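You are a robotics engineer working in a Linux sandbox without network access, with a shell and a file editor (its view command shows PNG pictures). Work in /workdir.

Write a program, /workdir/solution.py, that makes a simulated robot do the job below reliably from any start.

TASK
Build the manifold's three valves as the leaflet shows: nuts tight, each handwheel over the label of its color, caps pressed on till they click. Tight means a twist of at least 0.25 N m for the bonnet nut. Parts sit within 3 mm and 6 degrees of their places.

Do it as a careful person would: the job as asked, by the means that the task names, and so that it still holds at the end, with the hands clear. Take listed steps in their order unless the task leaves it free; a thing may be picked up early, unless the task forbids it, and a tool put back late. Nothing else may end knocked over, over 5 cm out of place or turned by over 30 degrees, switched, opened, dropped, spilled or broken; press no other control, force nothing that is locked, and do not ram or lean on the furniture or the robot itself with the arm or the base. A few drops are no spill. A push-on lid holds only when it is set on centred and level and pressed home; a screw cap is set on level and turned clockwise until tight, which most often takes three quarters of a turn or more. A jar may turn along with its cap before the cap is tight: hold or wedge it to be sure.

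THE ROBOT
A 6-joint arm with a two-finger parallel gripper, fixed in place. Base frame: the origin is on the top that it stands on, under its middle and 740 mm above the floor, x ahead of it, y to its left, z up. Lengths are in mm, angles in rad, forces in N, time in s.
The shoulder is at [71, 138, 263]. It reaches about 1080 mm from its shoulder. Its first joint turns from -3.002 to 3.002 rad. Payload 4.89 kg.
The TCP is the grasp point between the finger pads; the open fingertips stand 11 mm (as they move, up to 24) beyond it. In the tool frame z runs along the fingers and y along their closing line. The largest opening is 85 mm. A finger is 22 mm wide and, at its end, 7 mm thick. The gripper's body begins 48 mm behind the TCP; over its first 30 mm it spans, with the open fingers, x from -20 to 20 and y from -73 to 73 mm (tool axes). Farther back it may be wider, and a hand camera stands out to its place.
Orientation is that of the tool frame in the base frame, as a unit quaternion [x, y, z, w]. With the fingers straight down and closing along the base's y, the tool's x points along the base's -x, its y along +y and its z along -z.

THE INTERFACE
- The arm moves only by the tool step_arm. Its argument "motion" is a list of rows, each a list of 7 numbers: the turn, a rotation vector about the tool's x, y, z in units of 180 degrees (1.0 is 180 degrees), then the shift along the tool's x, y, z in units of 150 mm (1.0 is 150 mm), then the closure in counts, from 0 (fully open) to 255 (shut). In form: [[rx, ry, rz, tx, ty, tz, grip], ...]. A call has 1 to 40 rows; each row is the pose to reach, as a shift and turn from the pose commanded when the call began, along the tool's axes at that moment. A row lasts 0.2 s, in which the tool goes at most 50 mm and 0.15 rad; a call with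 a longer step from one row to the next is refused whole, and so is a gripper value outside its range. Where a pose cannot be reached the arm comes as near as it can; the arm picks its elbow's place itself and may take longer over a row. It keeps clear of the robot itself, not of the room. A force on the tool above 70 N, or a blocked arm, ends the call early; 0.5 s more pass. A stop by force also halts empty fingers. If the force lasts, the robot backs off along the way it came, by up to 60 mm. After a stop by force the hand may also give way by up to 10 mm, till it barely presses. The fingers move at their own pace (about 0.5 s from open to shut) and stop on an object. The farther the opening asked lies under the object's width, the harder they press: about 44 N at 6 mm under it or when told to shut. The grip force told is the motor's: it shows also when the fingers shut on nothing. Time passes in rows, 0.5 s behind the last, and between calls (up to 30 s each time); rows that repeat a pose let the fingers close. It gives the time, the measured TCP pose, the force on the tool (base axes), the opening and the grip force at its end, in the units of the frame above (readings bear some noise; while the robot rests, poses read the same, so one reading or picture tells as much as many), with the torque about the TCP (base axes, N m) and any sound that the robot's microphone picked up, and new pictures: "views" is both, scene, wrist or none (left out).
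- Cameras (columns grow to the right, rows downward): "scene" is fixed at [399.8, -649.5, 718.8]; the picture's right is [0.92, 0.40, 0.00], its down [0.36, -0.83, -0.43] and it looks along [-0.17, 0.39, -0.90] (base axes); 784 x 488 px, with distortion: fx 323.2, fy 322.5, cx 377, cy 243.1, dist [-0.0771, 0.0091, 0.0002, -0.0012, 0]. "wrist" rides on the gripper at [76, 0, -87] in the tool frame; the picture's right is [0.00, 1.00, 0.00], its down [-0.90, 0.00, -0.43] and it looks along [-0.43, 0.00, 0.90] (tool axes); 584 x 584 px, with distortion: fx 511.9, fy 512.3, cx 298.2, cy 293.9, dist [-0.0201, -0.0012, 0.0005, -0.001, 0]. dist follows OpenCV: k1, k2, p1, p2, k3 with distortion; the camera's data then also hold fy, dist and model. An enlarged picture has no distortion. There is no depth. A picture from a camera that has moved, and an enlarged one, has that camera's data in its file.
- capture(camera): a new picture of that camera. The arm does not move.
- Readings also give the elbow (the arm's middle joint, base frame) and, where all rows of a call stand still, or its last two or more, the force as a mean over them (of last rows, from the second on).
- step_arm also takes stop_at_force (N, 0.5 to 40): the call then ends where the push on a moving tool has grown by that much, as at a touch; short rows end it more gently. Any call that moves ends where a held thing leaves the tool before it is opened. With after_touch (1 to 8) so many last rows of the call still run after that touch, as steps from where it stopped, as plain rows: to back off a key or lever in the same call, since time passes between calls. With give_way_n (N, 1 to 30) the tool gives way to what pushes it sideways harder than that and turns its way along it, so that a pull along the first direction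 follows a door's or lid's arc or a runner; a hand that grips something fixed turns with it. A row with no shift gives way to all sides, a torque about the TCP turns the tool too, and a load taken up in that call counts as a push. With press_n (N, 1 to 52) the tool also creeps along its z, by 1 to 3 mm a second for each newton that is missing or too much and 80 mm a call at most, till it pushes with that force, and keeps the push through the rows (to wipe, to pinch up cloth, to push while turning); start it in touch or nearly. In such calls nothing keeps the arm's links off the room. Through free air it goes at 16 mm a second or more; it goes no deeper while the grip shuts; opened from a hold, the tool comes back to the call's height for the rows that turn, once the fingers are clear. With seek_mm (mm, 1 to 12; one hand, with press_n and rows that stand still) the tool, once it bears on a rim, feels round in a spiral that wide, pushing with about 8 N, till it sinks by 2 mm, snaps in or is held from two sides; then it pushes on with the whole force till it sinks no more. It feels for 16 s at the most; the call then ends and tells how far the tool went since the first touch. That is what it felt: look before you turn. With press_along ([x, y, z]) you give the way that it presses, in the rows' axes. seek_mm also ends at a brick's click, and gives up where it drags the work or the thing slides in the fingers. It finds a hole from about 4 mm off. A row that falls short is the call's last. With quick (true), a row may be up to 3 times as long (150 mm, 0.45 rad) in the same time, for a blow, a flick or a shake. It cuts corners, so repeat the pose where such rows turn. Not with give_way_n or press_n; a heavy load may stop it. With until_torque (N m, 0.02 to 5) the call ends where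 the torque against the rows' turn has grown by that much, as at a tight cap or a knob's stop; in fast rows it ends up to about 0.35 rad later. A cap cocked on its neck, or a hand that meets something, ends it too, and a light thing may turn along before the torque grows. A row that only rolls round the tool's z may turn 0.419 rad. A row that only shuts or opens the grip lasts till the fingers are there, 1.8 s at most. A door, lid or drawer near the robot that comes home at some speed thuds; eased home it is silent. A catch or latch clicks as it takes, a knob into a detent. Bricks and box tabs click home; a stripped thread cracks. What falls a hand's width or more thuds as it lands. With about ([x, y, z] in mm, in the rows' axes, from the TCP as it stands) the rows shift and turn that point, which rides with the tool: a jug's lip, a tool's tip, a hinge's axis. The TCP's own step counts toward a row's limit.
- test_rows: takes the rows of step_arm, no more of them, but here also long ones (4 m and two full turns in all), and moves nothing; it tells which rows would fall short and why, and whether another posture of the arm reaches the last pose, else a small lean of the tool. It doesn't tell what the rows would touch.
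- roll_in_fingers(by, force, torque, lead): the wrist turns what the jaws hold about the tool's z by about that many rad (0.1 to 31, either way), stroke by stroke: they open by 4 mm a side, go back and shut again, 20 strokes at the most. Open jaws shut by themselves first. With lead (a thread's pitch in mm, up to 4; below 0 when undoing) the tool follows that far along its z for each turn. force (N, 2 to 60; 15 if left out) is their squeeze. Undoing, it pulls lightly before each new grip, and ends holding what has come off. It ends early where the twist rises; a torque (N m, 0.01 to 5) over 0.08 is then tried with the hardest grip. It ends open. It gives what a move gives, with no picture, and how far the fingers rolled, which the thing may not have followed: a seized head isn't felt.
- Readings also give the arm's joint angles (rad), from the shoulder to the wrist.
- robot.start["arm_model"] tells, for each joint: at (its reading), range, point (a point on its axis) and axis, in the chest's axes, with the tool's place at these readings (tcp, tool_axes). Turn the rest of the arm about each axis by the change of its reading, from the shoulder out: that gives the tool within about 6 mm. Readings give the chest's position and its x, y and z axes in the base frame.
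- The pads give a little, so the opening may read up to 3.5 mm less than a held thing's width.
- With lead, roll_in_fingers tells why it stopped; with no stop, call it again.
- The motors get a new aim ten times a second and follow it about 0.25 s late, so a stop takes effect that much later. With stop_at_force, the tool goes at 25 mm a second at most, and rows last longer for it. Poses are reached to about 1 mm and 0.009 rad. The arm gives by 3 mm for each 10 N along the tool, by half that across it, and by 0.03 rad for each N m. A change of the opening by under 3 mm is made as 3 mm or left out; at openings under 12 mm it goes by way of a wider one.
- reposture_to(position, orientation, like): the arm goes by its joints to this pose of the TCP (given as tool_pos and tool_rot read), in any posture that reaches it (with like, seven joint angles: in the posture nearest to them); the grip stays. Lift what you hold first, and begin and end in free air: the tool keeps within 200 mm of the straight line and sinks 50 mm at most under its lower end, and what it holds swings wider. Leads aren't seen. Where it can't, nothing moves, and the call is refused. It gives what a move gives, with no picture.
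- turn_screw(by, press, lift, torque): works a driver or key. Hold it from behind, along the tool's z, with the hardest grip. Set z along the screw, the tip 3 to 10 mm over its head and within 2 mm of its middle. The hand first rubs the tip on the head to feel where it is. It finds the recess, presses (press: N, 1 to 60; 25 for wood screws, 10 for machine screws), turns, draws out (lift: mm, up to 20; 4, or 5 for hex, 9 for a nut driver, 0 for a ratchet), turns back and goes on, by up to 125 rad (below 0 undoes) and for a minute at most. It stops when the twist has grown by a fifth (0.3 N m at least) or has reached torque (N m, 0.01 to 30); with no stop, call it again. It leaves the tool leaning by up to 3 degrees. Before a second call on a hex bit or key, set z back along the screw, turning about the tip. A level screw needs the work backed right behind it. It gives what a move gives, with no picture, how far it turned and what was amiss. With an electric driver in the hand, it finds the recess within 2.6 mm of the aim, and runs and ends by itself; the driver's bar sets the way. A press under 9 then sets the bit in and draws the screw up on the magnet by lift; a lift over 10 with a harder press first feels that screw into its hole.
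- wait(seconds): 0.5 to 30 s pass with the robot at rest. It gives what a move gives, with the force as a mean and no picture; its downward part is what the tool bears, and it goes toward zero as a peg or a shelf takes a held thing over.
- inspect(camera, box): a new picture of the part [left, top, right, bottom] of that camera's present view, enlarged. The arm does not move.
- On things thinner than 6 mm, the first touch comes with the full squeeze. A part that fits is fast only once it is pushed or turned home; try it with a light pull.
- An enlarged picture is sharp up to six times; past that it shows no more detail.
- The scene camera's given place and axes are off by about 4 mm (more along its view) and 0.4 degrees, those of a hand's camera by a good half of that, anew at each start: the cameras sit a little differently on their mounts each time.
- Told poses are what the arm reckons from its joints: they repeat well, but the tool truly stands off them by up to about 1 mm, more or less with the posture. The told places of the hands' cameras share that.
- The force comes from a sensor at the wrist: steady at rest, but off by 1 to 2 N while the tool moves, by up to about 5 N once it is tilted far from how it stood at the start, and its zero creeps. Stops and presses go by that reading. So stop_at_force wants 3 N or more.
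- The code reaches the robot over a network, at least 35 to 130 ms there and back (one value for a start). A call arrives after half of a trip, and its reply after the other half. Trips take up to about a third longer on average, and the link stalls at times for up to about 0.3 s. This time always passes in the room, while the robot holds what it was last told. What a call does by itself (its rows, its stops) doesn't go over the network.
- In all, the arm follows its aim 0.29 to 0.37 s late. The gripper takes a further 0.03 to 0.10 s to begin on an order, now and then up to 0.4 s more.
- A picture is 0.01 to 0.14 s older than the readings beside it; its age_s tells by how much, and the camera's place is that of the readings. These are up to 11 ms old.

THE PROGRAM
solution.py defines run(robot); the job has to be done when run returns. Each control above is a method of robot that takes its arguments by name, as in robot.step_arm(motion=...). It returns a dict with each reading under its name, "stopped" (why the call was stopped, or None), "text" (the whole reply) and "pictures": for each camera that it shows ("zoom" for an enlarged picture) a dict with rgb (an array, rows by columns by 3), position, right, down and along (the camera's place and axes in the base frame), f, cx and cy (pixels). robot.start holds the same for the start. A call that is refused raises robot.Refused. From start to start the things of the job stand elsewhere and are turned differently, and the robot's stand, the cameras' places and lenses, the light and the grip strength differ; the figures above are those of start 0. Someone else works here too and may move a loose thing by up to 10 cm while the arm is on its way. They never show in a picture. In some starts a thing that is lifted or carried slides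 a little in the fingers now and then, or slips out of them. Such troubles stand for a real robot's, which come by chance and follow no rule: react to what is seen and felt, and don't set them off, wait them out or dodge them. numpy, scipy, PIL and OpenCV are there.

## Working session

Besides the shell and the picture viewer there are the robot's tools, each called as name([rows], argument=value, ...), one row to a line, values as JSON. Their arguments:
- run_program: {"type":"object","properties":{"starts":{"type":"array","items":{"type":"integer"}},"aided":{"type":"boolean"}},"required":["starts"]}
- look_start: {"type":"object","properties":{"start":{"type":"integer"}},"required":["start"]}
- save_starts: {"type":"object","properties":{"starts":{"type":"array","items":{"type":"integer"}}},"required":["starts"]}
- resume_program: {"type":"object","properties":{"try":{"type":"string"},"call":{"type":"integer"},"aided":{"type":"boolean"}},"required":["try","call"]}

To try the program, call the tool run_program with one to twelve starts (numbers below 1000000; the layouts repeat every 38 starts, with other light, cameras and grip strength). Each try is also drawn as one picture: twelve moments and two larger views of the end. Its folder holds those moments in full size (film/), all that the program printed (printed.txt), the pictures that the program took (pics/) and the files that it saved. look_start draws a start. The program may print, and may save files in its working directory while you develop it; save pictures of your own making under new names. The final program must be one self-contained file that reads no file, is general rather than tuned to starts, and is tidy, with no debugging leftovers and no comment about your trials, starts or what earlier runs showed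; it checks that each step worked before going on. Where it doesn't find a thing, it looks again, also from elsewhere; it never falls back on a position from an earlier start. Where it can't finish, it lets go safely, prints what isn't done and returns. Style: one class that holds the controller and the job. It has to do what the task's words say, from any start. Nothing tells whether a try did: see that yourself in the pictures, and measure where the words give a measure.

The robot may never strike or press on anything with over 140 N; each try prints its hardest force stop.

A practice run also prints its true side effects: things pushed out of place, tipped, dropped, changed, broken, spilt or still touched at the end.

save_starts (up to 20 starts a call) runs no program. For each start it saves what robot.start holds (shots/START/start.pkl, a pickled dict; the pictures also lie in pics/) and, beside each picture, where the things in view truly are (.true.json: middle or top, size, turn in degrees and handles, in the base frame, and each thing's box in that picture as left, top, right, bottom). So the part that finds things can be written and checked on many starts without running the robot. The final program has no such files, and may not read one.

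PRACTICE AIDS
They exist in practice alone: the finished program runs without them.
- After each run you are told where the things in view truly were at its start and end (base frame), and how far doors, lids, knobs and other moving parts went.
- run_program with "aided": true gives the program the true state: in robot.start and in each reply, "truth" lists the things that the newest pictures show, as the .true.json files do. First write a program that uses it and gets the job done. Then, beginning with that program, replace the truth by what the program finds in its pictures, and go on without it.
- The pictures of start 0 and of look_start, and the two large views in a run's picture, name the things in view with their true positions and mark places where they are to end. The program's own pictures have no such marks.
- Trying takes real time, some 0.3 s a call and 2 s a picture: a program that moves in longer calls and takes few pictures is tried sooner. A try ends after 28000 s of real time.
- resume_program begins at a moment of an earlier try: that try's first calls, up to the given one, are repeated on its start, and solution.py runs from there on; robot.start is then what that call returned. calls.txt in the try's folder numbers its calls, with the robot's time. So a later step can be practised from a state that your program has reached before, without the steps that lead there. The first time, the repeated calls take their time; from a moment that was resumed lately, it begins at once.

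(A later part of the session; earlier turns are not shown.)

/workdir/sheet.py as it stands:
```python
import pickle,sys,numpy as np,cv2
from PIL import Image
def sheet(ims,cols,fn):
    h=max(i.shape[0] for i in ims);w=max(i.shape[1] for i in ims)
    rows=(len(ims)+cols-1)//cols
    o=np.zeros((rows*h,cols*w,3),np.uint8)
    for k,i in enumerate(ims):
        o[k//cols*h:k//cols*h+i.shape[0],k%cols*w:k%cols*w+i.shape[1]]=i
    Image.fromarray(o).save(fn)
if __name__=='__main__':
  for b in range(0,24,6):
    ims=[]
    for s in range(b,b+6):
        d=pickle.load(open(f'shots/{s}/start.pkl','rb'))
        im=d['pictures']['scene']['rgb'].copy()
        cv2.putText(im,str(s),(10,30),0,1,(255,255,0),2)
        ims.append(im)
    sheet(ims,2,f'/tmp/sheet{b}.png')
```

```bash
cd /workdir && cat src/e_parts.py src/f_job.py
```

```text
    # ------------------------------------------------------------------ what a part looks like

    @staticmethod
    def revolve(shape, radius, height, angle):
        radius = radius + shape.lobes * np.cos(6 * angle) * np.clip(radius - 24, 0, 1)
        return np.stack(np.broadcast_arrays(radius * np.cos(angle), radius * np.sin(angle), height), -1)

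    @staticmethod
    def in_sight(shape, eye, points):
        """Which points of a part are not hidden by the part itself, all in its own frame."""
        solid = cv2.fillPoly(np.zeros((280, 130), np.uint8), [np.int32(np.round(4 * shape.profile + (0, 8)))], 1)
        solid = cv2.erode(solid, np.ones((5, 5)))
        rays = (eye - points) / np.linalg.norm(eye - points, axis=-1, keepdims=True)
        x, y, z = np.moveaxis(points[:, None] + rays[:, None] * np.geomspace(0.8, 50, 48)[:, None], -1, 0)
        radius = np.hypot(x, y)
        radius -= shape.lobes * np.cos(6 * np.arctan2(y, x)) * (radius > 20)
        return ~solid[np.clip(4 * z + 8.5, 0, 279).astype(int), np.clip(4 * radius + 0.5, 0, 129).astype(int)].any(1)

    @staticmethod
    def thinned(weights, count):
        """Indices of an even sample, each as likely as its weight."""
        total = np.cumsum(weights) + 1e-9
        return np.minimum(np.searchsorted(total, (np.arange(count) + 0.5) / count * total[-1]), len(total) - 1)

    def edge_lines(self, shape, eye):
        """A part's sharp rims and its outline as seen from the eye: ([point, tangent] each, their whole length)."""
        angle = np.linspace(0, 2 * np.pi, 72, endpoint=False)
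        along = np.linspace(0.05, 0.95, 10)
        starts, ends = [], []
        for index, (a, b) in enumerate(zip(shape.profile, np.roll(shape.profile, -1, 0))):
            if a[0] > 0 and index not in shape.soft:
                starts.append(self.revolve(shape, *a, angle))
                ends.append(np.roll(starts[-1], -1, 0))
            if b[1] > a[1] and not shape.lobes:
                cosine = (a[0] + (b[0] - a[0]) * (eye[2] - a[1]) / (b[1] - a[1])) / max(np.hypot(*eye[:2]), 1e-6)
                for side in (-1, 1) if abs(cosine) < 1 else ():
                    turned = np.arctan2(eye[1], eye[0]) + side * np.arccos(cosine)
                    starts.append(self.revolve(shape, *(a + (b - a) * (along[:, None] - 0.05)).T, turned))
                    ends.append(self.revolve(shape, *(a + (b - a) * (along[:, None] + 0.05)).T, turned))
        starts, ends = np.vstack(starts), np.vstack(ends)
        points, steps = (starts + ends) / 2, ends - starts
        lengths = np.linalg.norm(np.cross(steps, eye / np.linalg.norm(eye)), axis=1) * self.in_sight(shape, eye, points)
        lines = np.stack([points, steps / np.linalg.norm(steps, axis=1, keepdims=True)], 1)
        return lines[self.thinned(lengths, 160)], lengths.sum(), points

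    def face_points(self, kind, eye, up):
        """Points spread over the faces that show the part's own colour; chrome only does where it mirrors the room."""
        shape = SHAPES[kind]
        corners, steps = shape.profile, np.roll(shape.profile, -1, 0) - shape.profile
        count = 900
        which = self.thinned(np.linalg.norm(steps, axis=1) * (corners[:, 0] + steps[:, 0] / 2), count)
        radius, height = (corners[which] + steps[which] * (0.1 + np.arange(count) * 0.7549 % 0.8)[:, None]).T
        angle = np.arange(count) * 2.39996
        points = self.revolve(shape, radius, height, angle)
        out, down = (steps[which] / np.linalg.norm(steps[which], axis=1, keepdims=True)).T[::-1]
        normals = np.c_[out * np.cos(angle), out * np.sin(angle), -down]
        sight = eye / np.linalg.norm(eye)
        facing = normals @ sight
        weights = facing * (facing > 0.2)
        if kind == "cover":
            weights *= 0.001 + (2 * facing * (normals @ up) - sight @ up > 0.1)
        points = points[self.thinned(weights, 120)]
        return points[self.in_sight(shape, eye, points)]

    def part_matcher(self, shot, part, pose, blur):
        """A function that tells how well the picture shows the part at poses near this one.

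        It returns the evidence, which grows with every edge that is explained, or with parts=True the shares of its
        edges and of its faces that show, and how far its colour spills over its outline.
        """
        shape, tones = SHAPES[part.kind], self.tones(shot)
        eye = self.apply(np.linalg.inv(pose), shot.pose[:3, 3])
        lines, length, rims = self.edge_lines(shape, eye)
        edges = self.matcher(shot, lines, pose, blur)
        faces = self.face_points(part.kind, eye, pose[2, :3])
        outward = np.cross(eye, self.circle(1, 0, 24) @ shot.pose[:3, :3].T @ pose[:3, :3])
        outward /= np.linalg.norm(outward, axis=1, keepdims=True)
        halo = rims[(rims @ outward.T).argmax(0)] + 2.5 * outward
        tone = tones[part.colour or ("brass" if part.kind in ("nut", "cartridge") else "grey")]
        white = (faces[:, 2] < 17.9) & (part.kind == "cartridge")

        def shown(image, points, poses):
            placed = points @ np.swapaxes(poses[:, :3, :3], 1, 2) + poses[:, None, :3, 3]
            return np.nan_to_num(self.lookup(shot, image, placed)).sum(-1)

        def score(poses, parts=False):
            face = (shown(tone, faces[~white], poses) + shown(tones["grey"], faces[white], poses)) / max(len(faces), 1)
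            edge, spill = edges(poses), shown(tone, halo, poses) / len(halo)
            if parts:
                return edge, face, spill
            return (edge - 0.2) * length / (10 * shape.radius + 3 * shape.height) + 0.6 * face - 0.4 * spill

        return score

    # ------------------------------------------------------------------ fitting a part to a picture

    def about_middle(self, kind, pose, shifts, turns):
        """The pose shifted, and turned about the part's middle by rotation vectors in the base frame."""
        axes = Rotation.from_rotvec(turns).as_matrix() @ pose[:3, :3]
        half = SHAPES[kind].height / 2
        return self.make_pose(pose[:3, 3] + half * pose[:3, 2] + shifts - half * axes[..., 2], axes)

    def refine(self, shot, part, pose, moves, blurs):
        """Climbs to the best fit; each move is a shift and a turn of about a millimetre's worth in the picture."""
        moves = np.array(moves, float)
        for blur in blurs:
            score, start = self.part_matcher(shot, part, pose, blur), pose

            def moved(amounts):
                return self.about_middle(part.kind, start, *np.split(amounts @ moves, 2, -1))

            pose = moved(self.climb(lambda amounts: score(moved(amounts)), 0 * moves[:, 0], [1.6 * blur] * len(moves), 4)[0])
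        score = self.part_matcher(shot, part, pose, blurs[-1])
        edge, face, spill = np.ravel(score(pose[None], parts=True))
        return Record(pose=pose, evidence=score(pose[None])[0], edge=edge, face=face, spill=spill)

    def free_moves(self, shot, part, pose):
        shape = SHAPES[part.kind]
        sight = pose[:3, 3] - shot.pose[:3, 3]
        depth = sight * min(0.4 / shape.radius, 0.02)
        turns = pose[:3, :3].T[:3 if shape.lobes else 2] / max(shape.radius, shape.height / 2)
        return [np.r_[shift, 0, 0, 0] for shift in (*shot.pose[:3, :2].T, depth)] + [np.r_[0, 0, 0, turn] for turn in turns]

    def best_shifts(self, shot, part, poses, shifts, blur, count):
        """The best few of the poses, each after the best of the shifts."""
        found = []
        for pose in poses:
            tried = self.shifted(np.tile(pose, (len(shifts), 1, 1)), shifts)
            scores = self.part_matcher(shot, part, pose, blur)(tried)
            found.append((scores.max(), tried[scores.argmax()]))
        return [pose for _, pose in sorted(found, key=lambda item: -item[0])[:count]]

    def spins(self, kind):
        return self.turn("z", np.radians([0, 15, 30, 45] if SHAPES[kind].lobes else [0]))

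    def locate(self, shot, part, pixel, floor, tilts):
        """Fits the part near that pixel, lying on that floor at one of the tilts."""
        shape, fits = SHAPES[part.kind], []
        for tilt in tilts:
            yaws = np.radians(np.arange(0, 360, 15) if tilt % 180 else [0])
            axes = (self.turn("z", yaws)[:, None] @ self.turn("y", np.radians(tilt)) @ self.spins(part.kind)).reshape(-1, 3, 3)
            height = floor + self.depth(part.kind, axes[0, 2, 2]) + shape.height / 2 * axes[0, 2, 2]
            poses = self.make_pose(self.at_height(shot, pixel, height) - shape.height / 2 * axes[..., 2], axes)
            for pose in self.best_shifts(shot, part, poses, self.grid((14, 14, 0), (15, 15, 1)), 1.4, 4 if tilt % 180 else 1):
                turns = [UP] * bool(tilt % 180) + [pose[:3, 2]] * bool(shape.lobes)
                moves = list(np.eye(6)[:2]) + [np.r_[0, 0, 0, turn / 25] for turn in turns]
                fits.append(self.refine(shot, part, pose, moves, (1.0, 0.5, 0.25)))
        return max(fits, key=lambda fit: fit.evidence)

    @staticmethod
    def convincing(fit, edge=0.33):
        return fit is not None and fit.edge > edge and fit.face > 0.45 and fit.spill < 0.5 and fit.evidence > 0.65

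    def examine(self, shot, part, pixel, floor):
        """Fits the part in a close picture however it lies, leaning on something too."""
        rests = SHAPES[part.kind].rests
        fit = self.locate(shot, part, pixel, floor, [tilt for tilt in rests if tilt % 180 == 0])
        if not self.convincing(fit, 0.48):
            fit = max(fit, self.locate(shot, part, pixel, floor, [tilt for tilt in rests if tilt % 180]),
                      key=lambda fit: fit.evidence)
        free = self.refine(shot, part, fit.pose, self.free_moves(shot, part, fit.pose), (2.0, 1.0, 0.5, 0.25))
        self.note("examine", part.kind, fit.pose[:3, 3], fit.pose[2, 2], np.array([fit.edge, fit.face, fit.spill, fit.evidence, free.evidence]), free.pose[:3, 3], free.pose[2, 2])
        if free.evidence < fit.evidence + 0.2:
            return fit
        sunk = self.depth(part.kind, free.pose[2, 2]) - free.pose[2, 3]
        sight = free.pose[:3, 3] - shot.pose[:3, 3]
        free.pose = self.shifted(free.pose, sight * max(sunk, 0) / sight[2])
        return free

    def axis_turned(self, old, new):
        """The new pose with the old one's spin about the part's axis."""
        turn = Rotation.align_vectors(new[None, :3, 2], old[None, :3, 2])[0]
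        return self.make_pose(new[:3, 3], turn.as_matrix() @ old[:3, :3])

    def fit_hold(self, shot, part):
        """Fits the held part, which may have slid or swung in the fingers."""
        expected = shot.tool @ part.in_hand
        spun = expected @ self.make_pose([0, 0, 0], self.spins(part.kind))
        across = shot.tool[:3, 1]
        shifts = self.grid((14, 0, 14), (15, 1, 15)) @ shot.tool[:3, :3].T
        poses = [self.about_middle(part.kind, pose, 0, swing * across) for pose in spun
                 for swing in np.radians(np.arange(-100, 101, 10))]
        starts = self.best_shifts(shot, part, spun, shifts[:1] * 0, 0.7, 1) + self.best_shifts(shot, part, poses, shifts, 1.2, 3)
        fits = []
        for pose in starts:
            moves = self.free_moves(shot, part, pose)
            moves = moves[1:3] + moves[5:] + [np.r_[0, 0, 0, across / max(SHAPES[part.kind].radius, 15)]]
            pose = self.refine(shot, part, pose, moves, (1.0, 0.5)).pose
            fits.append(self.refine(shot, part, pose, moves + [np.r_[across, 0, 0, 0]], (0.4, 0.25)))
        return max(fits, key=lambda fit: fit.evidence + 0.08 * (fit is fits[0]))

    # ------------------------------------------------------------------ picking

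    def best_stations(self, poses, awkward, opening, ignore, retreats):
        """Yields (posture, pose, retreat): the easiest of the poses, each with a posture a straight retreat away.

        A retreat is (mm along the fingers, mm upward); the later ones are for tight places.
        """
        flipped = np.repeat([False, True], len(poses))
        poses = np.concatenate([poses, poses])
        postures = self.posture(poses, flipped)
        gaps = self.clearance(postures, opening, ignore)
        moved = np.abs(postures[:, 5] - self.posture(self.pose)[5])
        span = np.hypot(postures[:, 1], postures[:, 2])
        cost = (np.tile(awkward, 2) + 30 * flipped + 25 * (flipped != self.flipped) + 3 * moved + 3 * np.abs(postures[:, 5])
                + np.clip(25 + span - self.longest, 0, None) + 0.6 * np.clip(200 - span, 0, None))
        best = [index for index in np.argsort(cost + self.tightness(gaps))[:300] if gaps[index] > 1]
        if not best:
            return
        along, up = np.array(retreats, float).T[..., None, None]
        shifts = up * UP - along * poses[best, :3, 2]
        stages = np.array([self.posture(self.make_pose(poses[best, :3, 3] + part * shifts, poses[best, :3, :3]),
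                                        flipped[best]) for part in (0.3, 0.6, 1.0)])
        gaps = np.minimum(self.clearance(stages, opening, ignore).min(0), gaps[best])
        gaps[np.abs(stages[2, ..., 5] - postures[best, 5]) > 1] = 0
        cost = cost[best] + self.tightness(gaps) + 8 * np.arange(len(retreats))[:, None]
        for _ in range(8):
            way, index = np.unravel_index(np.argmin(np.where(gaps > 1, cost, np.inf)), cost.shape)
            if gaps[way, index] <= 1:
                return
            yield stages[2, way, index], poses[best[index]], shifts[way, index]
            gaps[np.linalg.norm((stages[2] - stages[2, way, index]) * METRIC, axis=-1) < 70] = 0

    @staticmethod
    def tightness(gaps):
        return 0.8 * np.clip(16 - gaps, 0, None) ** 2

    @staticmethod
    def rest_costs(kind, swing):
        """For a part swung that far in the fingers, how good each of LEANS is for setting it down.

        Upright is best. An overturned part gets there by way of its side.
        """
        tilt = np.abs(np.angle(np.exp(1j * (np.asarray(swing)[..., None] - LEANS))))
        cost = np.select([tilt <= SHAPES[kind].tips, np.abs(tilt - 1.53) < 0.06, tilt > np.pi - 0.2],
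                         [80 * tilt, 150.0, 400.0], np.inf)
        return cost + 30 * np.abs(LEANS) + 200 * np.clip(np.abs(LEANS - 0.15) - 0.85, 0, None), tilt

    def grasps(self, part):
        """Poses whose pads lie well on the part's sides, clear of what it rests on, and how awkward each is."""
        shape = SHAPES[part.kind]
        spin, swing = np.array(list(product(np.radians(np.arange(0, 360, 5)), np.radians(np.arange(-180, 180, 6))))).T
        axes = part.pose[:3, :3] @ self.tool_axes(spin, swing)
        usable = (axes[:, 2, 2] < -np.cos(1.17)) & (np.abs(axes[:, 2, 1]) < 0.45)
        axes, swing = axes[usable], swing[usable]
        across, deep = np.array(list(product(np.arange(-10, 10.1, 1), np.arange(0, 16.1, 0.5)))).T
        sin, cos = np.sin(swing)[:, None], np.cos(swing)[:, None]
        middle, half = np.mean(shape.band), np.ptp(shape.band) / 2
        covered = sum((np.abs(across + along * sin) < 10.5) & (deep + along * cos > 0)
                      for along in np.linspace(-half, half, 15)) * half / 7.5

        def lowest_tip(up):
            return -across * up[:, :1] + deep * up[:, 2:] - 11 * np.abs(up[:, :1]) - shape.width / 2 * np.abs(up[:, 1:2])

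        grip = self.apply(part.pose, [0, 0, middle])
        over_floor = grip[2] - part.pose[2, 3] + self.depth(part.kind, part.pose[2, 2]) + lowest_tip(axes[:, 2])
        over_hold = middle + lowest_tip(np.c_[sin, 0 * sin, -cos]) - shape.hold
        sticks_out = np.clip(-over_hold, 0, None) * (5.0 if shape.band[0] else 0.7 * (cos > -0.3))
        merit = np.where(over_floor >= 2.4, covered - sticks_out - 0.15 * np.abs(across) - 0.02 * deep, -99)
        best = merit.argmax(1)
        on_pad = np.c_[across[best], 0 * best, self.tip_reach(shape.width) - deep[best]]
        poses = self.make_pose(grip - (axes @ on_pad[..., None])[..., 0], axes)
        lean, merit = np.arccos(np.clip(-axes[:, 2, 2], -1, 1)), merit.max(1)
        awkward = (20 * (lean > 0.05) + 55 * lean + 150 * np.abs(axes[:, 2, 1]) + 8 * np.clip(7 - merit, 0, None)
                   + self.rest_costs(part.kind, swing)[0].min(1))
        good = (merit > 1) & np.isfinite(awkward)
        return poses[good], awkward[good]

    def hover_over(self, part):
        """Goes to where the part can be seen and gripped; returns the grasp and the way back from it, or None."""
        self.opening = SHAPES[part.kind].width + 15
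        for posture, grasp, retreat in self.best_stations(*self.grasps(part), self.opening, [part], RETREATS):
            self.note("station", posture, np.degrees(np.arccos(min(1, -grasp[2, 2]))), retreat)
            if self.travel(posture, then=[grasp], views="wrist"):
                return grasp, retreat
        return None

    def holding(self):
        return self.held is not None and abs(self.reading["width"] - SHAPES[self.held.kind].width) < 6

    def swing(self):
        """How far the held part's axis is turned away from the fingers, about their closing line."""
        return np.arctan2(self.held.in_hand[0, 2], -self.held.in_hand[2, 2])

    def pick(self, part):
        """Takes the part up; says whether it is in the fingers."""
        station = self.hover_over(part)
        if station is None:
            part.misses += 3
            return False
        grasp, retreat = station
        planned = part.pose
        if not self.pinpoint(part):
            self.look_for(part)
            return False
        grasp = part.pose @ np.linalg.inv(planned) @ grasp
        if np.linalg.norm(grasp[:3, 3] - station[0][:3, 3]) > 8 or planned[:3, 2] @ part.pose[:3, 2] < 0.98:
            return False
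        self.line(self.shifted(grasp, 0.85 * retreat), rest=1)
        if not self.line(grasp, step=5, stop_at_force=6):
            part.misses += 1
            self.line(self.shifted(grasp, retreat), step=12)
            return False
        self.jaws(0, rest=1)
        self.held = part
        part.in_hand = np.linalg.inv(self.pose) @ part.pose
        part.in_hand[1, 3] -= self.apply(part.in_hand, [0, 0, np.mean(SHAPES[part.kind].band)])[1]
        if not self.holding():
            self.let_go()
        self.line(self.shifted(grasp, retreat), step=12)
        return self.holding()

    def let_go(self):
        part = self.held
        self.jaws(SHAPES[part.kind].width + 15)
        part.pose, self.held = self.pose @ part.in_hand, None

    def set_down(self):
        """Sets the held part on a free spot of the bench, as nearly upright as its hold allows."""
        part, shape = self.held, SHAPES[self.held.kind]
        costs = self.rest_costs(part.kind, self.swing())[0]
        leans = np.flatnonzero(costs < costs.min() + 60)
        spots = self.free_spots()
        spot, lean, yaw = np.array(list(product(range(len(spots)), leans, range(0, 360, 15)))).T
        axes = self.tool_axes(np.radians(yaw), LEANS[lean])
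        placed = self.make_pose([0, 0, 0], axes) @ part.in_hand
        tips = self.tip_reach(shape.width) * axes[:, 2, 2] - 11 * np.abs(axes[:, 2, 0])
        lowest = np.minimum(placed[:, 2, 3] - self.depth(part.kind, placed[:, 2, 2]), tips - 1)
        poses = self.make_pose(spots[spot] - np.c_[placed[:, :2, 3], lowest], axes)
        for posture, pose, retreat in self.best_stations(poses, costs[lean] + 3 * spot, shape.width + 15, [part], [(0, 60)]):
            arrived = self.travel(posture, then=[pose])
            if not self.holding():
                return
            if arrived:
                swing = self.swing()
                if self.measure_hold() and abs(self.swing() - swing) < max(0.07, shape.tips / 3):
                    self.line(self.shifted(pose, 16 * UP), step=15)
                    self.line(self.shifted(pose, -8 * UP), step=3, stop_at_force=4)
                    self.let_go()
                    self.nudge(retreat, step=15)
                    self.look_for(part)
                return

    def free_spots(self):
        """Points of the bench in front of the manifold with nothing near, the handiest first."""
        spots = self.on_manifold(*np.array(list(product(np.arange(-240, 241, 30), np.arange(-220, -119, 25)))).T)
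        room = np.min([self.distance(spots + 8 * UP, block) for block in self.obstacles()], 0)
        reach = np.linalg.norm((spots - self.base)[:, :2], axis=1)
        cost = np.clip(90 - room, 0, None) + 0.3 * np.clip(np.abs(reach - 590) - 70, 0, None)
        return spots[np.argsort(cost)[:8]]

    # ------------------------------------------------------------------ fitting

    def held_foot(self):
        return (self.pose @ self.held.in_hand)[:3, 3]

    def fit_to_mount(self):
        """Whether the part sits in the fingers so that it can go onto a valve as it is."""
        shape, swing = SHAPES[self.held.kind], self.swing()
        tips = np.array([[x, 0, self.tip_reach(shape.width)] for x in (-11, 11)])
        heights = self.apply(np.linalg.inv(self.held.in_hand), tips)[:, 2]
        return abs(swing) < 0.45 and shape.hold - 4 < heights.min() and heights.mean() < shape.band[1] - 2

    def carrying(self, valve, height, spin):
        """The tool's pose that has the held part upright on the valve's axis, its foot at that height."""
        return self.make_pose([*valve.neck[:2], height], self.turn("z", spin)) @ np.linalg.inv(self.held.in_hand)

    def spin(self):
        x_axis = (self.pose @ self.held.in_hand)[:3, 0]
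        return np.arctan2(x_axis[1], x_axis[0])

    def carry_to(self, valve):
        """Brings the held part over the valve; says whether it is there."""
        shape = SHAPES[self.held.kind]
        poses = self.carrying(valve, shape.seat, np.radians(np.arange(0, 360, 10)))
        retreats = [(0, shape.entry + 24 - shape.seat)]
        for posture, pose, _ in self.best_stations(poses, np.zeros(len(poses)), shape.width + 15, [valve, self.held],
                                                   retreats):
            arrived = self.travel(posture, then=[pose])
            if arrived or not self.holding():
                return self.holding()
        return False

    def press(self, force, **options):
        """Pushes straight down with that force."""
        pose = self.pose
        self.send([pose] * 6, press_n=force, press_along=(-pose[2, :3]).tolist(), **options)

    def set_on(self, valve, seek):
        """Lowers the held part onto the valve; says whether it is far enough on to be let go."""
        shape, spin = SHAPES[self.held.kind], self.spin()
        self.line(self.carrying(valve, shape.entry + 14, spin), step=10, rest=1)
        self.line(self.carrying(valve, shape.entry + 6, spin), rest=1)
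        for push in (None, {}, {"seek_mm": 3})[:3 if seek else 2]:
            if not self.holding():
                return False
            if push is None:
                self.line(self.carrying(valve, shape.seat + 1, spin), step=3, stop_at_force=5)
            else:
                self.press(shape.push, **push)
                self.line(self.shifted(self.pose, (shape.seat - self.held_foot()[2]) * UP), step=3, stop_at_force=5)
            self.note("lowered", self.held_foot() - valve.neck * [1, 1, 0])
            if self.held_foot()[2] < shape.on and self.holding():
                return True
        self.nudge((shape.entry + 24 - self.held_foot()[2]) * UP, step=10)
        return False

    def over_valve(self, valve, height):
        """The upright pose on the valve's axis that is nearest to the present one."""
        across = self.pose[:3, 1]
        return self.make_pose([*valve.neck[:2], height], self.tool_axes(np.arctan2(across[0], -across[1])))

    def feel_top(self, valve, kind, force=0):
        """Touches the part's top with the fingertips, and presses if asked; returns how far it stands over its seat."""
        shape = SHAPES[kind]
        home = shape.seat + shape.height + self.tip_reach(shape.span)
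        clear = max(home + 24, 176)
        self.nudge((clear - self.pose[2, 3]) * UP)
        self.opening = shape.span
        self.line(self.over_valve(valve, clear), rest=3)
        self.line(self.over_valve(valve, clear - 4), rest=1)
        self.line(self.over_valve(valve, home - 5), step=4, stop_at_force=5)
        if force and self.pose[2, 3] > home - 3.5:
            self.press(force)
        height = self.pose[2, 3] - home
        self.note("height", kind, height)
        self.line(self.over_valve(valve, clear), rest=1)
        return height

    def screw_down(self, valve, foot):
        """Turns the nut until the twist asked for is reached; says whether it was."""
        self.opening = SHAPES["nut"].width + 15
        self.line(self.over_valve(valve, max(self.pose[2, 3], 110)), step=15, rest=3)
        self.line(self.over_valve(valve, foot + 3 + self.tip_reach(SHAPES["nut"].width)), step=5, stop_at_force=6)
        for _ in range(4):
            self.reading = self.robot.roll_in_fingers(by=28, force=20, torque=NUT_TORQUE, lead=1.6)
            self.opening = self.reading["width"]
            if "torque asked" in self.reading["text"]:
                return True
        return False

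    def fasten(self, valve, kind):
        """Makes the part on the valve fast and checks it by touch; returns whether it is home, None if it is gone."""
        foot = SHAPES["nut"].seat + 5
        for force in (25, 38, 50):
            tight = kind != "nut" or self.screw_down(valve, foot)
            height = self.feel_top(valve, kind, force * (kind != "nut"))
            if height < -3.5:
                return None
            if tight and height < 1.8 and (kind != "cap" or "snap" in self.heard or "click" in self.heard):
                return True
            foot = SHAPES["nut"].seat + height
        return False

    def fit(self, valve, seek):
        """Puts the held part on the valve; says whether it was let go there."""
        part, shape = self.held, SHAPES[self.held.kind]
        if not (self.carry_to(valve) and self.measure_hold() and self.fit_to_mount()):
            return False
        self.heard = ""
        if not self.set_on(valve, seek):
            self.measure_hold()
            return False
        self.let_go()
        self.parts = [other for other in self.parts if other is not part]
        return True

    def choose(self, kind, valve):
        """The handiest part for this step. Looks the bench over again if none is known."""
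        for _ in range(2):
            parts = [part for part in self.parts if part.kind == kind and part.colour in (None, valve.colour)]
            if parts:
                return min(parts, key=lambda part: np.linalg.norm(part.pose[:3, 3] - valve.neck) + 400 * part.misses)
            self.survey()
        return None

    def build(self, kind, valve):
        """One step of the leaflet on one valve; says whether it is done."""
        tries = 0
        for _ in range(30):
            if self.held is not None and not self.holding():
                self.note("DROPPED", self.pose[:3, 3])
                self.look_after_drop()
            elif self.held is None:
                part = self.choose(kind, valve)
                if part is None or part.misses > 8:
                    return False
                self.note("pick", kind, part.pose[:3, 3], part.pose[2, 2])
                self.pick(part)
            elif not self.fit_to_mount() or tries % 3 == 2:
                tries += tries % 3 == 2
                self.set_down()
            elif self.fit(valve, seek=tries > 0):
                home = self.fasten(valve, kind)
                if home is not None:
                    valve.outline.append((SHAPES[kind].radius, SHAPES[kind].seat + SHAPES[kind].height))
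                    return home
            else:
                tries += 1
        return False

    def run(self):
        self.find_manifold()
        self.survey()
        self.measure_necks()
        for step, kind in enumerate(SHAPES):
            for valve in self.valves:
                if len(valve.done) == step and self.build(kind, valve):
                    valve.done.append(kind)
                if self.holding():
                    self.set_down()
        self.look_at(self.frame[:3, 3], 450)
```

```bash
cd /workdir && cat src/dev.py src/dev_aided.py src/r_aided.py; cat mk.py off.py lib.py sh.py summ.py; cat t7.py t10.py t11.py; ls runs | tail -40
```

```text
import time as _time, pickle as _pickle
class Guard:
    def __init__(s,robot,calls=1500,secs=3000,log=True):
        s._r=robot; s._n=calls; s._t=_time.time()+secs; s._i=0; s._log=open('log.txt','w'); s.truth=None
        s._log.write('# '+repr({k:robot.start[k] for k in ('tool_pos','tool_rot','width','joint angles','chest position','arm_model')})+'\n')
    def __getattr__(s,k):
        v=getattr(s._r,k)
        if k in('start','Refused'): return v
        def f(**kw):
            s._n-=1; s._i+=1
            if s._n<0 or _time.time()>s._t: raise SystemExit('budget')
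            r=v(**kw)
            skip=('time_s','tool_pos','tool_rot','force','moment','width','finger_force','joint angles','elbow','chest position','chest axes',"joints allow a turn about the tool's z of",'mean force')
            a={x:(len(y) if x=='motion' else y) for x,y in kw.items()}
            s._log.write('%d %s %s %s %s\n'%(s._i,k,a,' '.join(str(r[x]) for x in ('time_s','tool_pos','force','moment','width','finger_force') if x in r),'|'.join(l for l in r['text'].split('\n') if l.split(':')[0] not in skip)[:300])); s._log.flush()
            if r.get('truth') is not None and r.get('pictures'):
                s.truth=r['truth']
                with open('truth.pkl','ab') as o: _pickle.dump((s._i,r['truth']),o)
            return r
        return f
    def note(s,*a):
        s._log.write('# '+' '.join(str(np.round(x,2).tolist()) if isinstance(x,(np.ndarray,float)) else str(x) for x in a)+'\n'); s._log.flush()

KIND={'valve cartridge':'cartridge','bonnet nut':'nut','chrome cover':'cover','stem cap':'cap'}
class Aided(ValveBuilder):
    def note(s,*a): s.robot.note(*a)
    def truths(s):
        out=[]
        for t in s.robot.truth or []:
            n=t['name']; k='wheel' if 'handwheel' in n else KIND.get(n)
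            if k and t['centre'][2]<60:
                out.append(Record(kind=k,colour=n.split()[0] if k=='wheel' else None,pose=s.make_pose([*t['centre'][:2],0.0]),tilt=t['tilt'],misses=0,centre=np.array(t['centre'])))
        return out
    def merge(s):
        for t in s.robot.truth or []:
            if t['name']=='leaflet' and abs(s.in_manifold_frame(t['centre'])[0])<250: s.furniture[s.leaf:]=s.tent(s.make_pose([*t['centre'][:2],0],s.turn('z',np.radians(t['yaw']))))
        for p in s.truths():
            if not any(q.kind==p.kind and np.linalg.norm(s.middle(q)-p.centre)<15 for q in s.parts): s.parts.append(p)
    def set_manifold(s,frame,colours):
        super().set_manifold(frame,colours)
        axes=frame[:3,:3]
        s.furniture+=[s.block(s.on_manifold(0,440,500),[1500,50,500],0,axes),s.block(s.on_manifold(0,425,700),[1500,50,360],0,axes),
                      s.block(s.on_manifold(-220,44,9),[24,87,9],0,axes),s.column(s.on_manifold(465,36),88,35),s.block(s.on_manifold(-680,0,500),[50,1000,500],0,axes)]
        s.furniture+=s.tent(s.make_pose(s.on_manifold(690,269,0),axes))
        s.leaf=len(s.furniture)
        s.furniture+=s.tent(s.make_pose(s.on_manifold(0,269,0),axes))
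    def tent(s,pose):
        out=[]
        for (y0,z0),(y1,z1) in (((-96,0),(52,267)),((96,0),(52,267))):
            a=np.arctan2(z1-z0,y1-y0)
            out.append(s.block(s.apply(pose,[0,(y0+y1)/2,(z0+z1)/2]),[211,np.hypot(y1-y0,z1-z0)/2,2],0,pose[:3,:3]@s.turn('x',a)))
        return out
    def survey(s):
        for x,y in ((260,-150),(320,190),(0,130),(-320,170),(-300,-130),(-20,-140)):
            shot=s.look_at(s.on_manifold(x,y))
            s.note('survey',x,y,shot is not None,s.posture(s.pose))
            if shot is not None: s.merge()
        print('parts',len(s.parts))

def run(robot):
    b=Aided(Guard(robot,800,6000))
    try:
        b.run()
    except RuntimeError as e:
        print('FAILED',e)
import sys
files=sys.argv[1].split(',')
s=''.join(open('src/%s.py'%f).read() for f in files)
open('solution.py','w').write(s)
compile(s,'solution.py','exec')
import sys,numpy as np,pickle
def source(files): return ''.join(open('/workdir/src/%s.py'%f).read() for f in files.split(','))
from lib import load
class R:
    def note(s,*a): pass
LAY=pickle.load(open('/workdir/lay.pkl','rb'))
import json,re,glob,ast,os
from lib import loadpic
def events(d):
    """log lines joined with pictures: list of dict(kind, notes, pos, pic, truth)"""
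    pics=sorted(glob.glob(d+'/pics/*.png')); pics=[p for p in pics if not os.path.basename(p).startswith('000_')]
    tr={}
    if os.path.exists(d+'/truth.pkl'):
        with open(d+'/truth.pkl','rb') as f:
            while True:
                try: i,t=pickle.load(f); tr[i]=t
                except EOFError: break
    out=[]; notes=[]; pos=None; width=None
    for l in open(d+'/log.txt'):
        if l[0]=='#': notes.append(l[2:].strip()); continue
        i=int(l.split()[0])
        m=re.search(r'\} [\d.]+ (\[.*?\]) \[.*?\] \[.*?\] ([\d.]+)',l)
        if m: pos=np.array(ast.literal_eval(m.group(1))); width=float(m.group(2))
        if 'inspect' in l or "'views'" in l or 'capture' in l:
            if not pics: break
            out.append(dict(i=i,notes=notes,pos=pos,width=width,fn=pics.pop(0),truth=tr.get(i))); notes=[]
    return out
def start_of(d):
    s=int(d.rstrip('/').split('start')[1])
    st=dict(load(0)[0]); 
    if s<28: return load(s)[0]
    st['pictures']={'wrist':loadpic(d+'/pics/000_wrist.png'),'scene':loadpic(d+'/pics/000_scene.png')}
    l=open(d+'/log.txt').readline(); st.update(ast.literal_eval(l[2:]))
    return st
def shot_of(b,e):
    b.reading=dict(b.reading,tool_pos=e['pos'],width=e['width']); return b.shot(loadpic(e['fn']))
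import pickle,json,numpy as np,cv2
from PIL import Image
def load(s):
    d=pickle.load(open(f'shots/{s}/start.pkl','rb'))
    t=json.load(open(f'shots/{s}/pics/000_scene.true.json'))['things']
    t2=json.load(open(f'shots/{s}/pics/000_wrist.true.json'))['things']
    for x in t2:
        if not any(x['centre']==y['centre'] for y in t): t.append(x)
    return d,t
def loadpic(fn):
    p=json.load(open(fn[:-4]+'.json'))
    p={k:(np.array(v) if isinstance(v,list) else v) for k,v in p.items()}
    p['rgb']=np.array(Image.open(fn).convert('RGB'))
    return p
def project(p,P):
    P=np.asarray(P,float); d=P-p['position']
    z=d@p['along']; x=d@p['right']/z; y=d@p['down']/z
    if 'dist' in p:
        k1,k2,p1,p2,k3=p['dist']; r2=x*x+y*y; g=1+r2*(k1+r2*(k2+r2*k3))
        x,y=x*g+2*p1*x*y+p2*(r2+2*x*x), y*g+p1*(r2+2*y*y)+2*p2*x*y
    return np.stack([p['f']*x+p['cx'],p.get('fy',p['f'])*y+p['cy']],-1)
def ray(p,uv):
    uv=np.asarray(uv,float).reshape(-1,1,2)
    K=np.array([[p['f'],0,p['cx']],[0,p.get('fy',p['f']),p['cy']],[0,0,1]])
    n=cv2.undistortPoints(uv,K,np.array(p.get('dist',np.zeros(5)),float)).reshape(-1,2)
    return n[:,:1]*p['right']+n[:,1:]*p['down']+p['along']
def onplane(p,uv,z):
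    r=ray(p,uv); return p['position']+r*((z-p['position'][2])/r[:,2:])
def ortho(p,c,half,res,z,yaw=0):
    a=np.arange(-half[0],half[0]+1e-6,res); b=np.arange(half[1],-half[1]-1e-6,-res)
    A,B=np.meshgrid(a,b); cs,sn=np.cos(yaw),np.sin(yaw)
    P=np.stack([c[0]+cs*A-sn*B,c[1]+sn*A+cs*B,np.full_like(A,z)],-1)
    uv=project(p,P).astype(np.float32)
    return cv2.remap(p['rgb'],uv[...,0],uv[...,1],cv2.INTER_CUBIC)
import sys,numpy as np
from PIL import Image
from sheet import sheet
cols=int(sys.argv[1]); sc=float(sys.argv[2])
ims=[Image.open(f).convert('RGB') for f in sys.argv[3:]]
ims=[np.array(i.resize((int(i.width*sc),int(i.height*sc)),Image.LANCZOS)) for i in ims]
sheet(ims,cols,'/tmp/s.png')
import sys,glob,re
for d in sorted(glob.glob('runs/%s_start*'%sys.argv[1]),key=lambda x:int(x.split('start')[1])):
    out=[];kind=''
    for l in open(d+'/log.txt'):
        if l.startswith('# pick'): kind=l.split()[2]
        if re.match('# (SLID|MOVED|TILTED|TROUBLE|SKIP)',l): out.append(kind+':'+l[2:60].strip())
        elif 'left the tool' in l: out.append('%s:LEFT@%s t%s'%(kind,l.split()[0],re.search(r'\} ([\d.]+ \[.*?\])',l).group(1)))
        elif 'stopped' in l and not re.search('as much as was asked|twist at the wrist',l): out.append(kind+':STOP@'+l.split()[0])
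    print(d.split('start')[1],'; '.join(out)[:700])
from off import *
exec(source('a_head,b_arm,c_cam,d_fit,e_parts'))
KIND={'valve cartridge':'cartridge','bonnet nut':'nut','chrome cover':'cover','stem cap':'cap'}
class B(ValveBuilder):
    def note(s,*a): pass
def tparts(b,truth):
    out=[]
    for t in truth or []:
        n=t['name']; k='wheel' if 'handwheel' in n else KIND.get(n)
        if k: out.append(Record(kind=k,colour=n.split()[0] if k=='wheel' else None,centre=np.array(t['centre']),tilt=t['tilt'],yaw=t['yaw']))
    return out
def builder(d):
    r=R(); r.start=start_of(d); b=B(r); b.tones(b.shot(r.start['pictures']['wrist'])) 
    for l in open(d+'/log.txt'):
        if l.startswith('# calibration'):
            x=np.array(ast.literal_eval(l[14:l.index(']')+1])); b.camera=b.mount@b.make_pose(x[:3],Rotation.from_rotvec(x[3:6]/300).as_matrix())
    ev=events(d); b.wood={}
    b.tones(shot_of(b,ev[1])); return b,ev
def samples(d):
    """(tag, shot, part with true pose)"""
    b,ev=builder(d); axis={}
    for e in ev:
        if 'zoom' not in e['fn']: continue
        n=[x for x in e['notes'] if x.split()[0] in('hover','hold','POSE')]
        if not n: continue
        tag,kind=n[-1].split()[:2]; sh=shot_of(b,e)
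        c=[p for p in tparts(b,e['truth']) if p.kind==kind and (p.centre[2]>40)==(tag=='hold') or p.kind==kind and tag=='hold']
        if not c: continue
        p=min(c,key=lambda p:np.linalg.norm(b.project(sh,p.centre)-292)+(np.linalg.norm(p.centre-e['pos']) if tag=='hold' else 0)*20)
        if tag!='hold' and np.linalg.norm(b.project(sh,p.centre)-292)>120: continue
        if tag=='POSE': axis[kind]=np.array(ast.literal_eval('['+n[-1].split('[')[2].split(']')[0]+']'))
        a=axis.get(kind,np.array([1.,0,0]))
        if tag=='hold':
            if 'flip' in open(d+'/solution.py').read().lower().split('class guard')[1]:
                sw=float(n[-1].split()[-1]); a=sh.tool[:3,:3]@[np.sin(sw),0,-np.cos(sw)]; p.tilt=np.degrees(np.arccos(a[2]))
            elif p.tilt>3: continue
        Rm=b.turn('z',np.arctan2(a[1],a[0]))@b.turn('y',np.radians(p.tilt))
        p.pose=b.make_pose(p.centre-Rm[:,2]*SHAPES[kind].height/2,Rm)
        yield b,tag,sh,p,e
def overlay(b,sh,p,size=330):
    eye=b.apply(np.linalg.inv(p.pose),sh.pose[:3,3]); L,_,_=b.edge_lines(SHAPES[p.kind],eye)
    im=np.clip(sh.rgb*1.4,0,255).astype(np.uint8).copy()
    uv=b.project(sh,b.apply(p.pose,L[:,0]))
    lo,hi=uv.min(0),uv.max(0); c=(lo+hi)/2; h=(hi-lo).max()*0.58; k=size/2/h
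    im=cv2.warpAffine(im,np.array([[k,0,size/2-k*c[0]],[0,k,size/2-k*c[1]]]),(size,size),flags=cv2.INTER_CUBIC)
    for u in (uv-c)*k+size/2: cv2.circle(im,(int(u[0]*8),int(u[1]*8)),8,(255,0,255),-1,cv2.LINE_AA,3)
    return im
def sheet(ims,cols):
    ims=ims+[np.zeros_like(ims[0])]*(-len(ims)%cols)
    cv2.imwrite('/tmp/s.png',np.vstack([np.hstack(ims[i:i+cols]) for i in range(0,len(ims),cols)])[...,::-1])
def polish(b,sh,p):
    if p.kind=='wheel':
        c=[p.pose@b.make_pose([0,0,0],b.turn('z',a)) for a in np.radians(np.arange(0,60,6))]
        p.pose=max(c,key=lambda q:b.part_matcher(sh,p,q,1.0)(q[None])[0])
    for blur,st in ((1.0,2),(0.4,0.8),(0.25,0.4)):
        sc=b.part_matcher(sh,p,p.pose,blur); P=p.pose
        f=lambda x: b.shifted(P@b.make_pose([0,0,0],Rotation.from_rotvec(x[:,3:]/25).as_matrix()),x[:,:3])
        x,q=b.climb(lambda x:sc(f(x)),[0]*6,[st]*6,5); p.pose=f(x[None])[0]
    return sc(p.pose[None],True)
if __name__=='__main__':
    D=[]
    for d in ['runs/017_start2','runs/018_start3','runs/018_start8','runs/021_start2','runs/021_start13','runs/022_start3','runs/022_start9']:
        for b,tag,sh,p,e in samples(d):
            q=polish(b,sh,p); sh.edges={}; D.append((tag,p.kind,p.colour,p.tilt,p.pose,e['fn'],sh.pose,sh.lens,[x[0] for x in q]))
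    pickle.dump(D,open('fit.pkl','wb'))
    for k in SHAPES:
        for tag in ('hover','hold','POSE'):
            q=np.array([x[-1] for x in D if x[0]==tag and x[1]==k]); print(k,tag,len(q),q.mean(0).round(2),q.min(0).round(2)[:2])
from t7 import *
import sys,time
class N(B):
    def note(s,*a): s.last=a
rng=np.random.default_rng(0); out=[]
for d in sys.argv[2:]:
    for b,tag,sh,p,e in samples(d):
        b.__class__=N; t=time.time()
        if tag=='hold':
            n=[x for x in e['notes'] if x.startswith('hold')][-1]; p.in_hand=np.linalg.inv(sh.tool)@p.pose
            p.in_hand=b.about_middle(p.kind,p.in_hand,rng.normal(size=3)*[3,0,3],[0,rng.normal()*0.4,0]); p.in_hand[1,3]=0
            p.in_hand[:3,:3]=b.tool_axes(0,np.arctan2(p.in_hand[0,2],-p.in_hand[2,2])).T
            f=b.fit_hold(sh,p); free=0
        else:
            f=b.examine(sh,p,b.project(sh,p.centre+[*rng.normal(size=2)*4,0]),0); free=b.last[4][4]-b.last[4][3]
        err=b.middle(Record(kind=p.kind,pose=f.pose))-p.centre
        if tag=='hold': err=err@sh.tool[:3,:3]
        out.append((tag,p.kind,p.tilt,err,np.degrees(np.arccos(np.clip(f.pose[:3,2]@p.pose[:3,2],-1,1))),f.edge,f.face,f.spill,f.evidence,free,time.time()-t,e['fn']))
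pickle.dump(out,open(sys.argv[1],'wb'))
import pickle,numpy as np
D=pickle.load(open('/tmp/a.pkl','rb'))+pickle.load(open('/tmp/b.pkl','rb'))
for tag in ('hover','POSE','hold'):
  for k in ('cartridge','nut','cover','wheel','cap'):
    X=[x for x in D if x[0]==tag and x[1]==k]; G=[x for x in X if np.linalg.norm(x[3])<3.5 and x[4]<10]
    E=np.array([x[3] for x in G]); Q=np.array([x[4:11] for x in G])
    print(tag,k,len(G),'/',len(X),'err',E.mean(0).round(1),E.std(0).round(1),'ang %.1f'%Q[:,0].mean(),'min e,f %.2f %.2f spill %.2f ev %.2f free+ %.2f t %.1f'%(Q[:,1].min(),Q[:,2].min(),Q[:,3].max(),Q[:,4].min(),Q[:,5].max(),Q[:,6].mean()))
for x in D:
    if not(np.linalg.norm(x[3])<3.5 and x[4]<10): print('BAD',x[:3],x[3].round(0),'%.0f e%.2f ev%.2f'%(x[4],x[5],x[8]),x[-1][5:-9])
007_start13
008_start13
009_start13
010_start13
011_start0
011_start13
012_start0
013_start0
014_start0
015_start10
015_start14
015_start17
015_start18
015_start21
015_start23
015_start26
015_start6
016_start0
016_start1
016_start13
016_start2
017_start1
017_start13
017_start2
018_start1
018_start15
018_start17
018_start3
018_start4
018_start5
018_start6
018_start7
018_start8
018_start9
019_start1
020_start1
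021_start13
021_start2
022_start3
022_start9
```

View /workdir/start0/pics/000_scene.png

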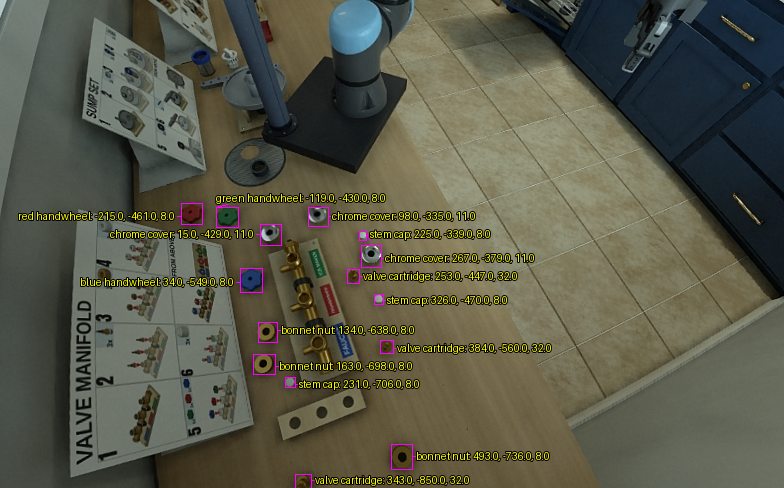

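```bash
cd /workdir && ls runs/018_start3/pics | head -40 | tr '\n' ' '; grep -n survey runs/018_start3/log.txt; python3 sh.py 3 0.9 $(ls runs/018_start3/pics/*_wrist.png | sed -n 3,8p)
```

```text
000_scene.json 000_scene.png 000_wrist.json 000_wrist.png 002_wrist.json 002_wrist.png 004_wrist.json 004_wrist.png 007_wrist.json 007_wrist.png 009_wrist.json 009_wrist.png 012_wrist.json 012_wrist.png 014_wrist.json 014_wrist.png 017_wrist.json 017_wrist.png 022_zoom.json 022_zoom.png 028_zoom.json 028_zoom.png 032_zoom.json 032_zoom.png 038_zoom.json 038_zoom.png 043_zoom.json 043_zoom.png 049_zoom.json 049_zoom.png 054_zoom.json 054_zoom.png 060_zoom.json 060_zoom.png 063_wrist.json 063_wrist.png 064_zoom.json 064_zoom.png 075_zoom.json 075_zoom.png 6:# survey 260 -150 True [-1.32, 429.83, 330.93, -0.7, -0.37, -0.4]
9:# survey 320 190 True [-1.76, 480.08, 295.63, -0.32, -0.73, -1.11]
12:# survey 0 130 True [-1.57, 541.15, 359.08, -0.12, -0.42, -1.29]
15:# survey -320 170 True [-1.36, 718.94, 322.75, 0.25, -0.37, -2.19]
18:# survey -300 -130 True [-1.01, 622.8, 334.53, 0.11, -0.42, -1.82]
21:# survey -20 -140 True [-1.14, 434.8, 365.18, -0.19, -0.4, -1.11]
```

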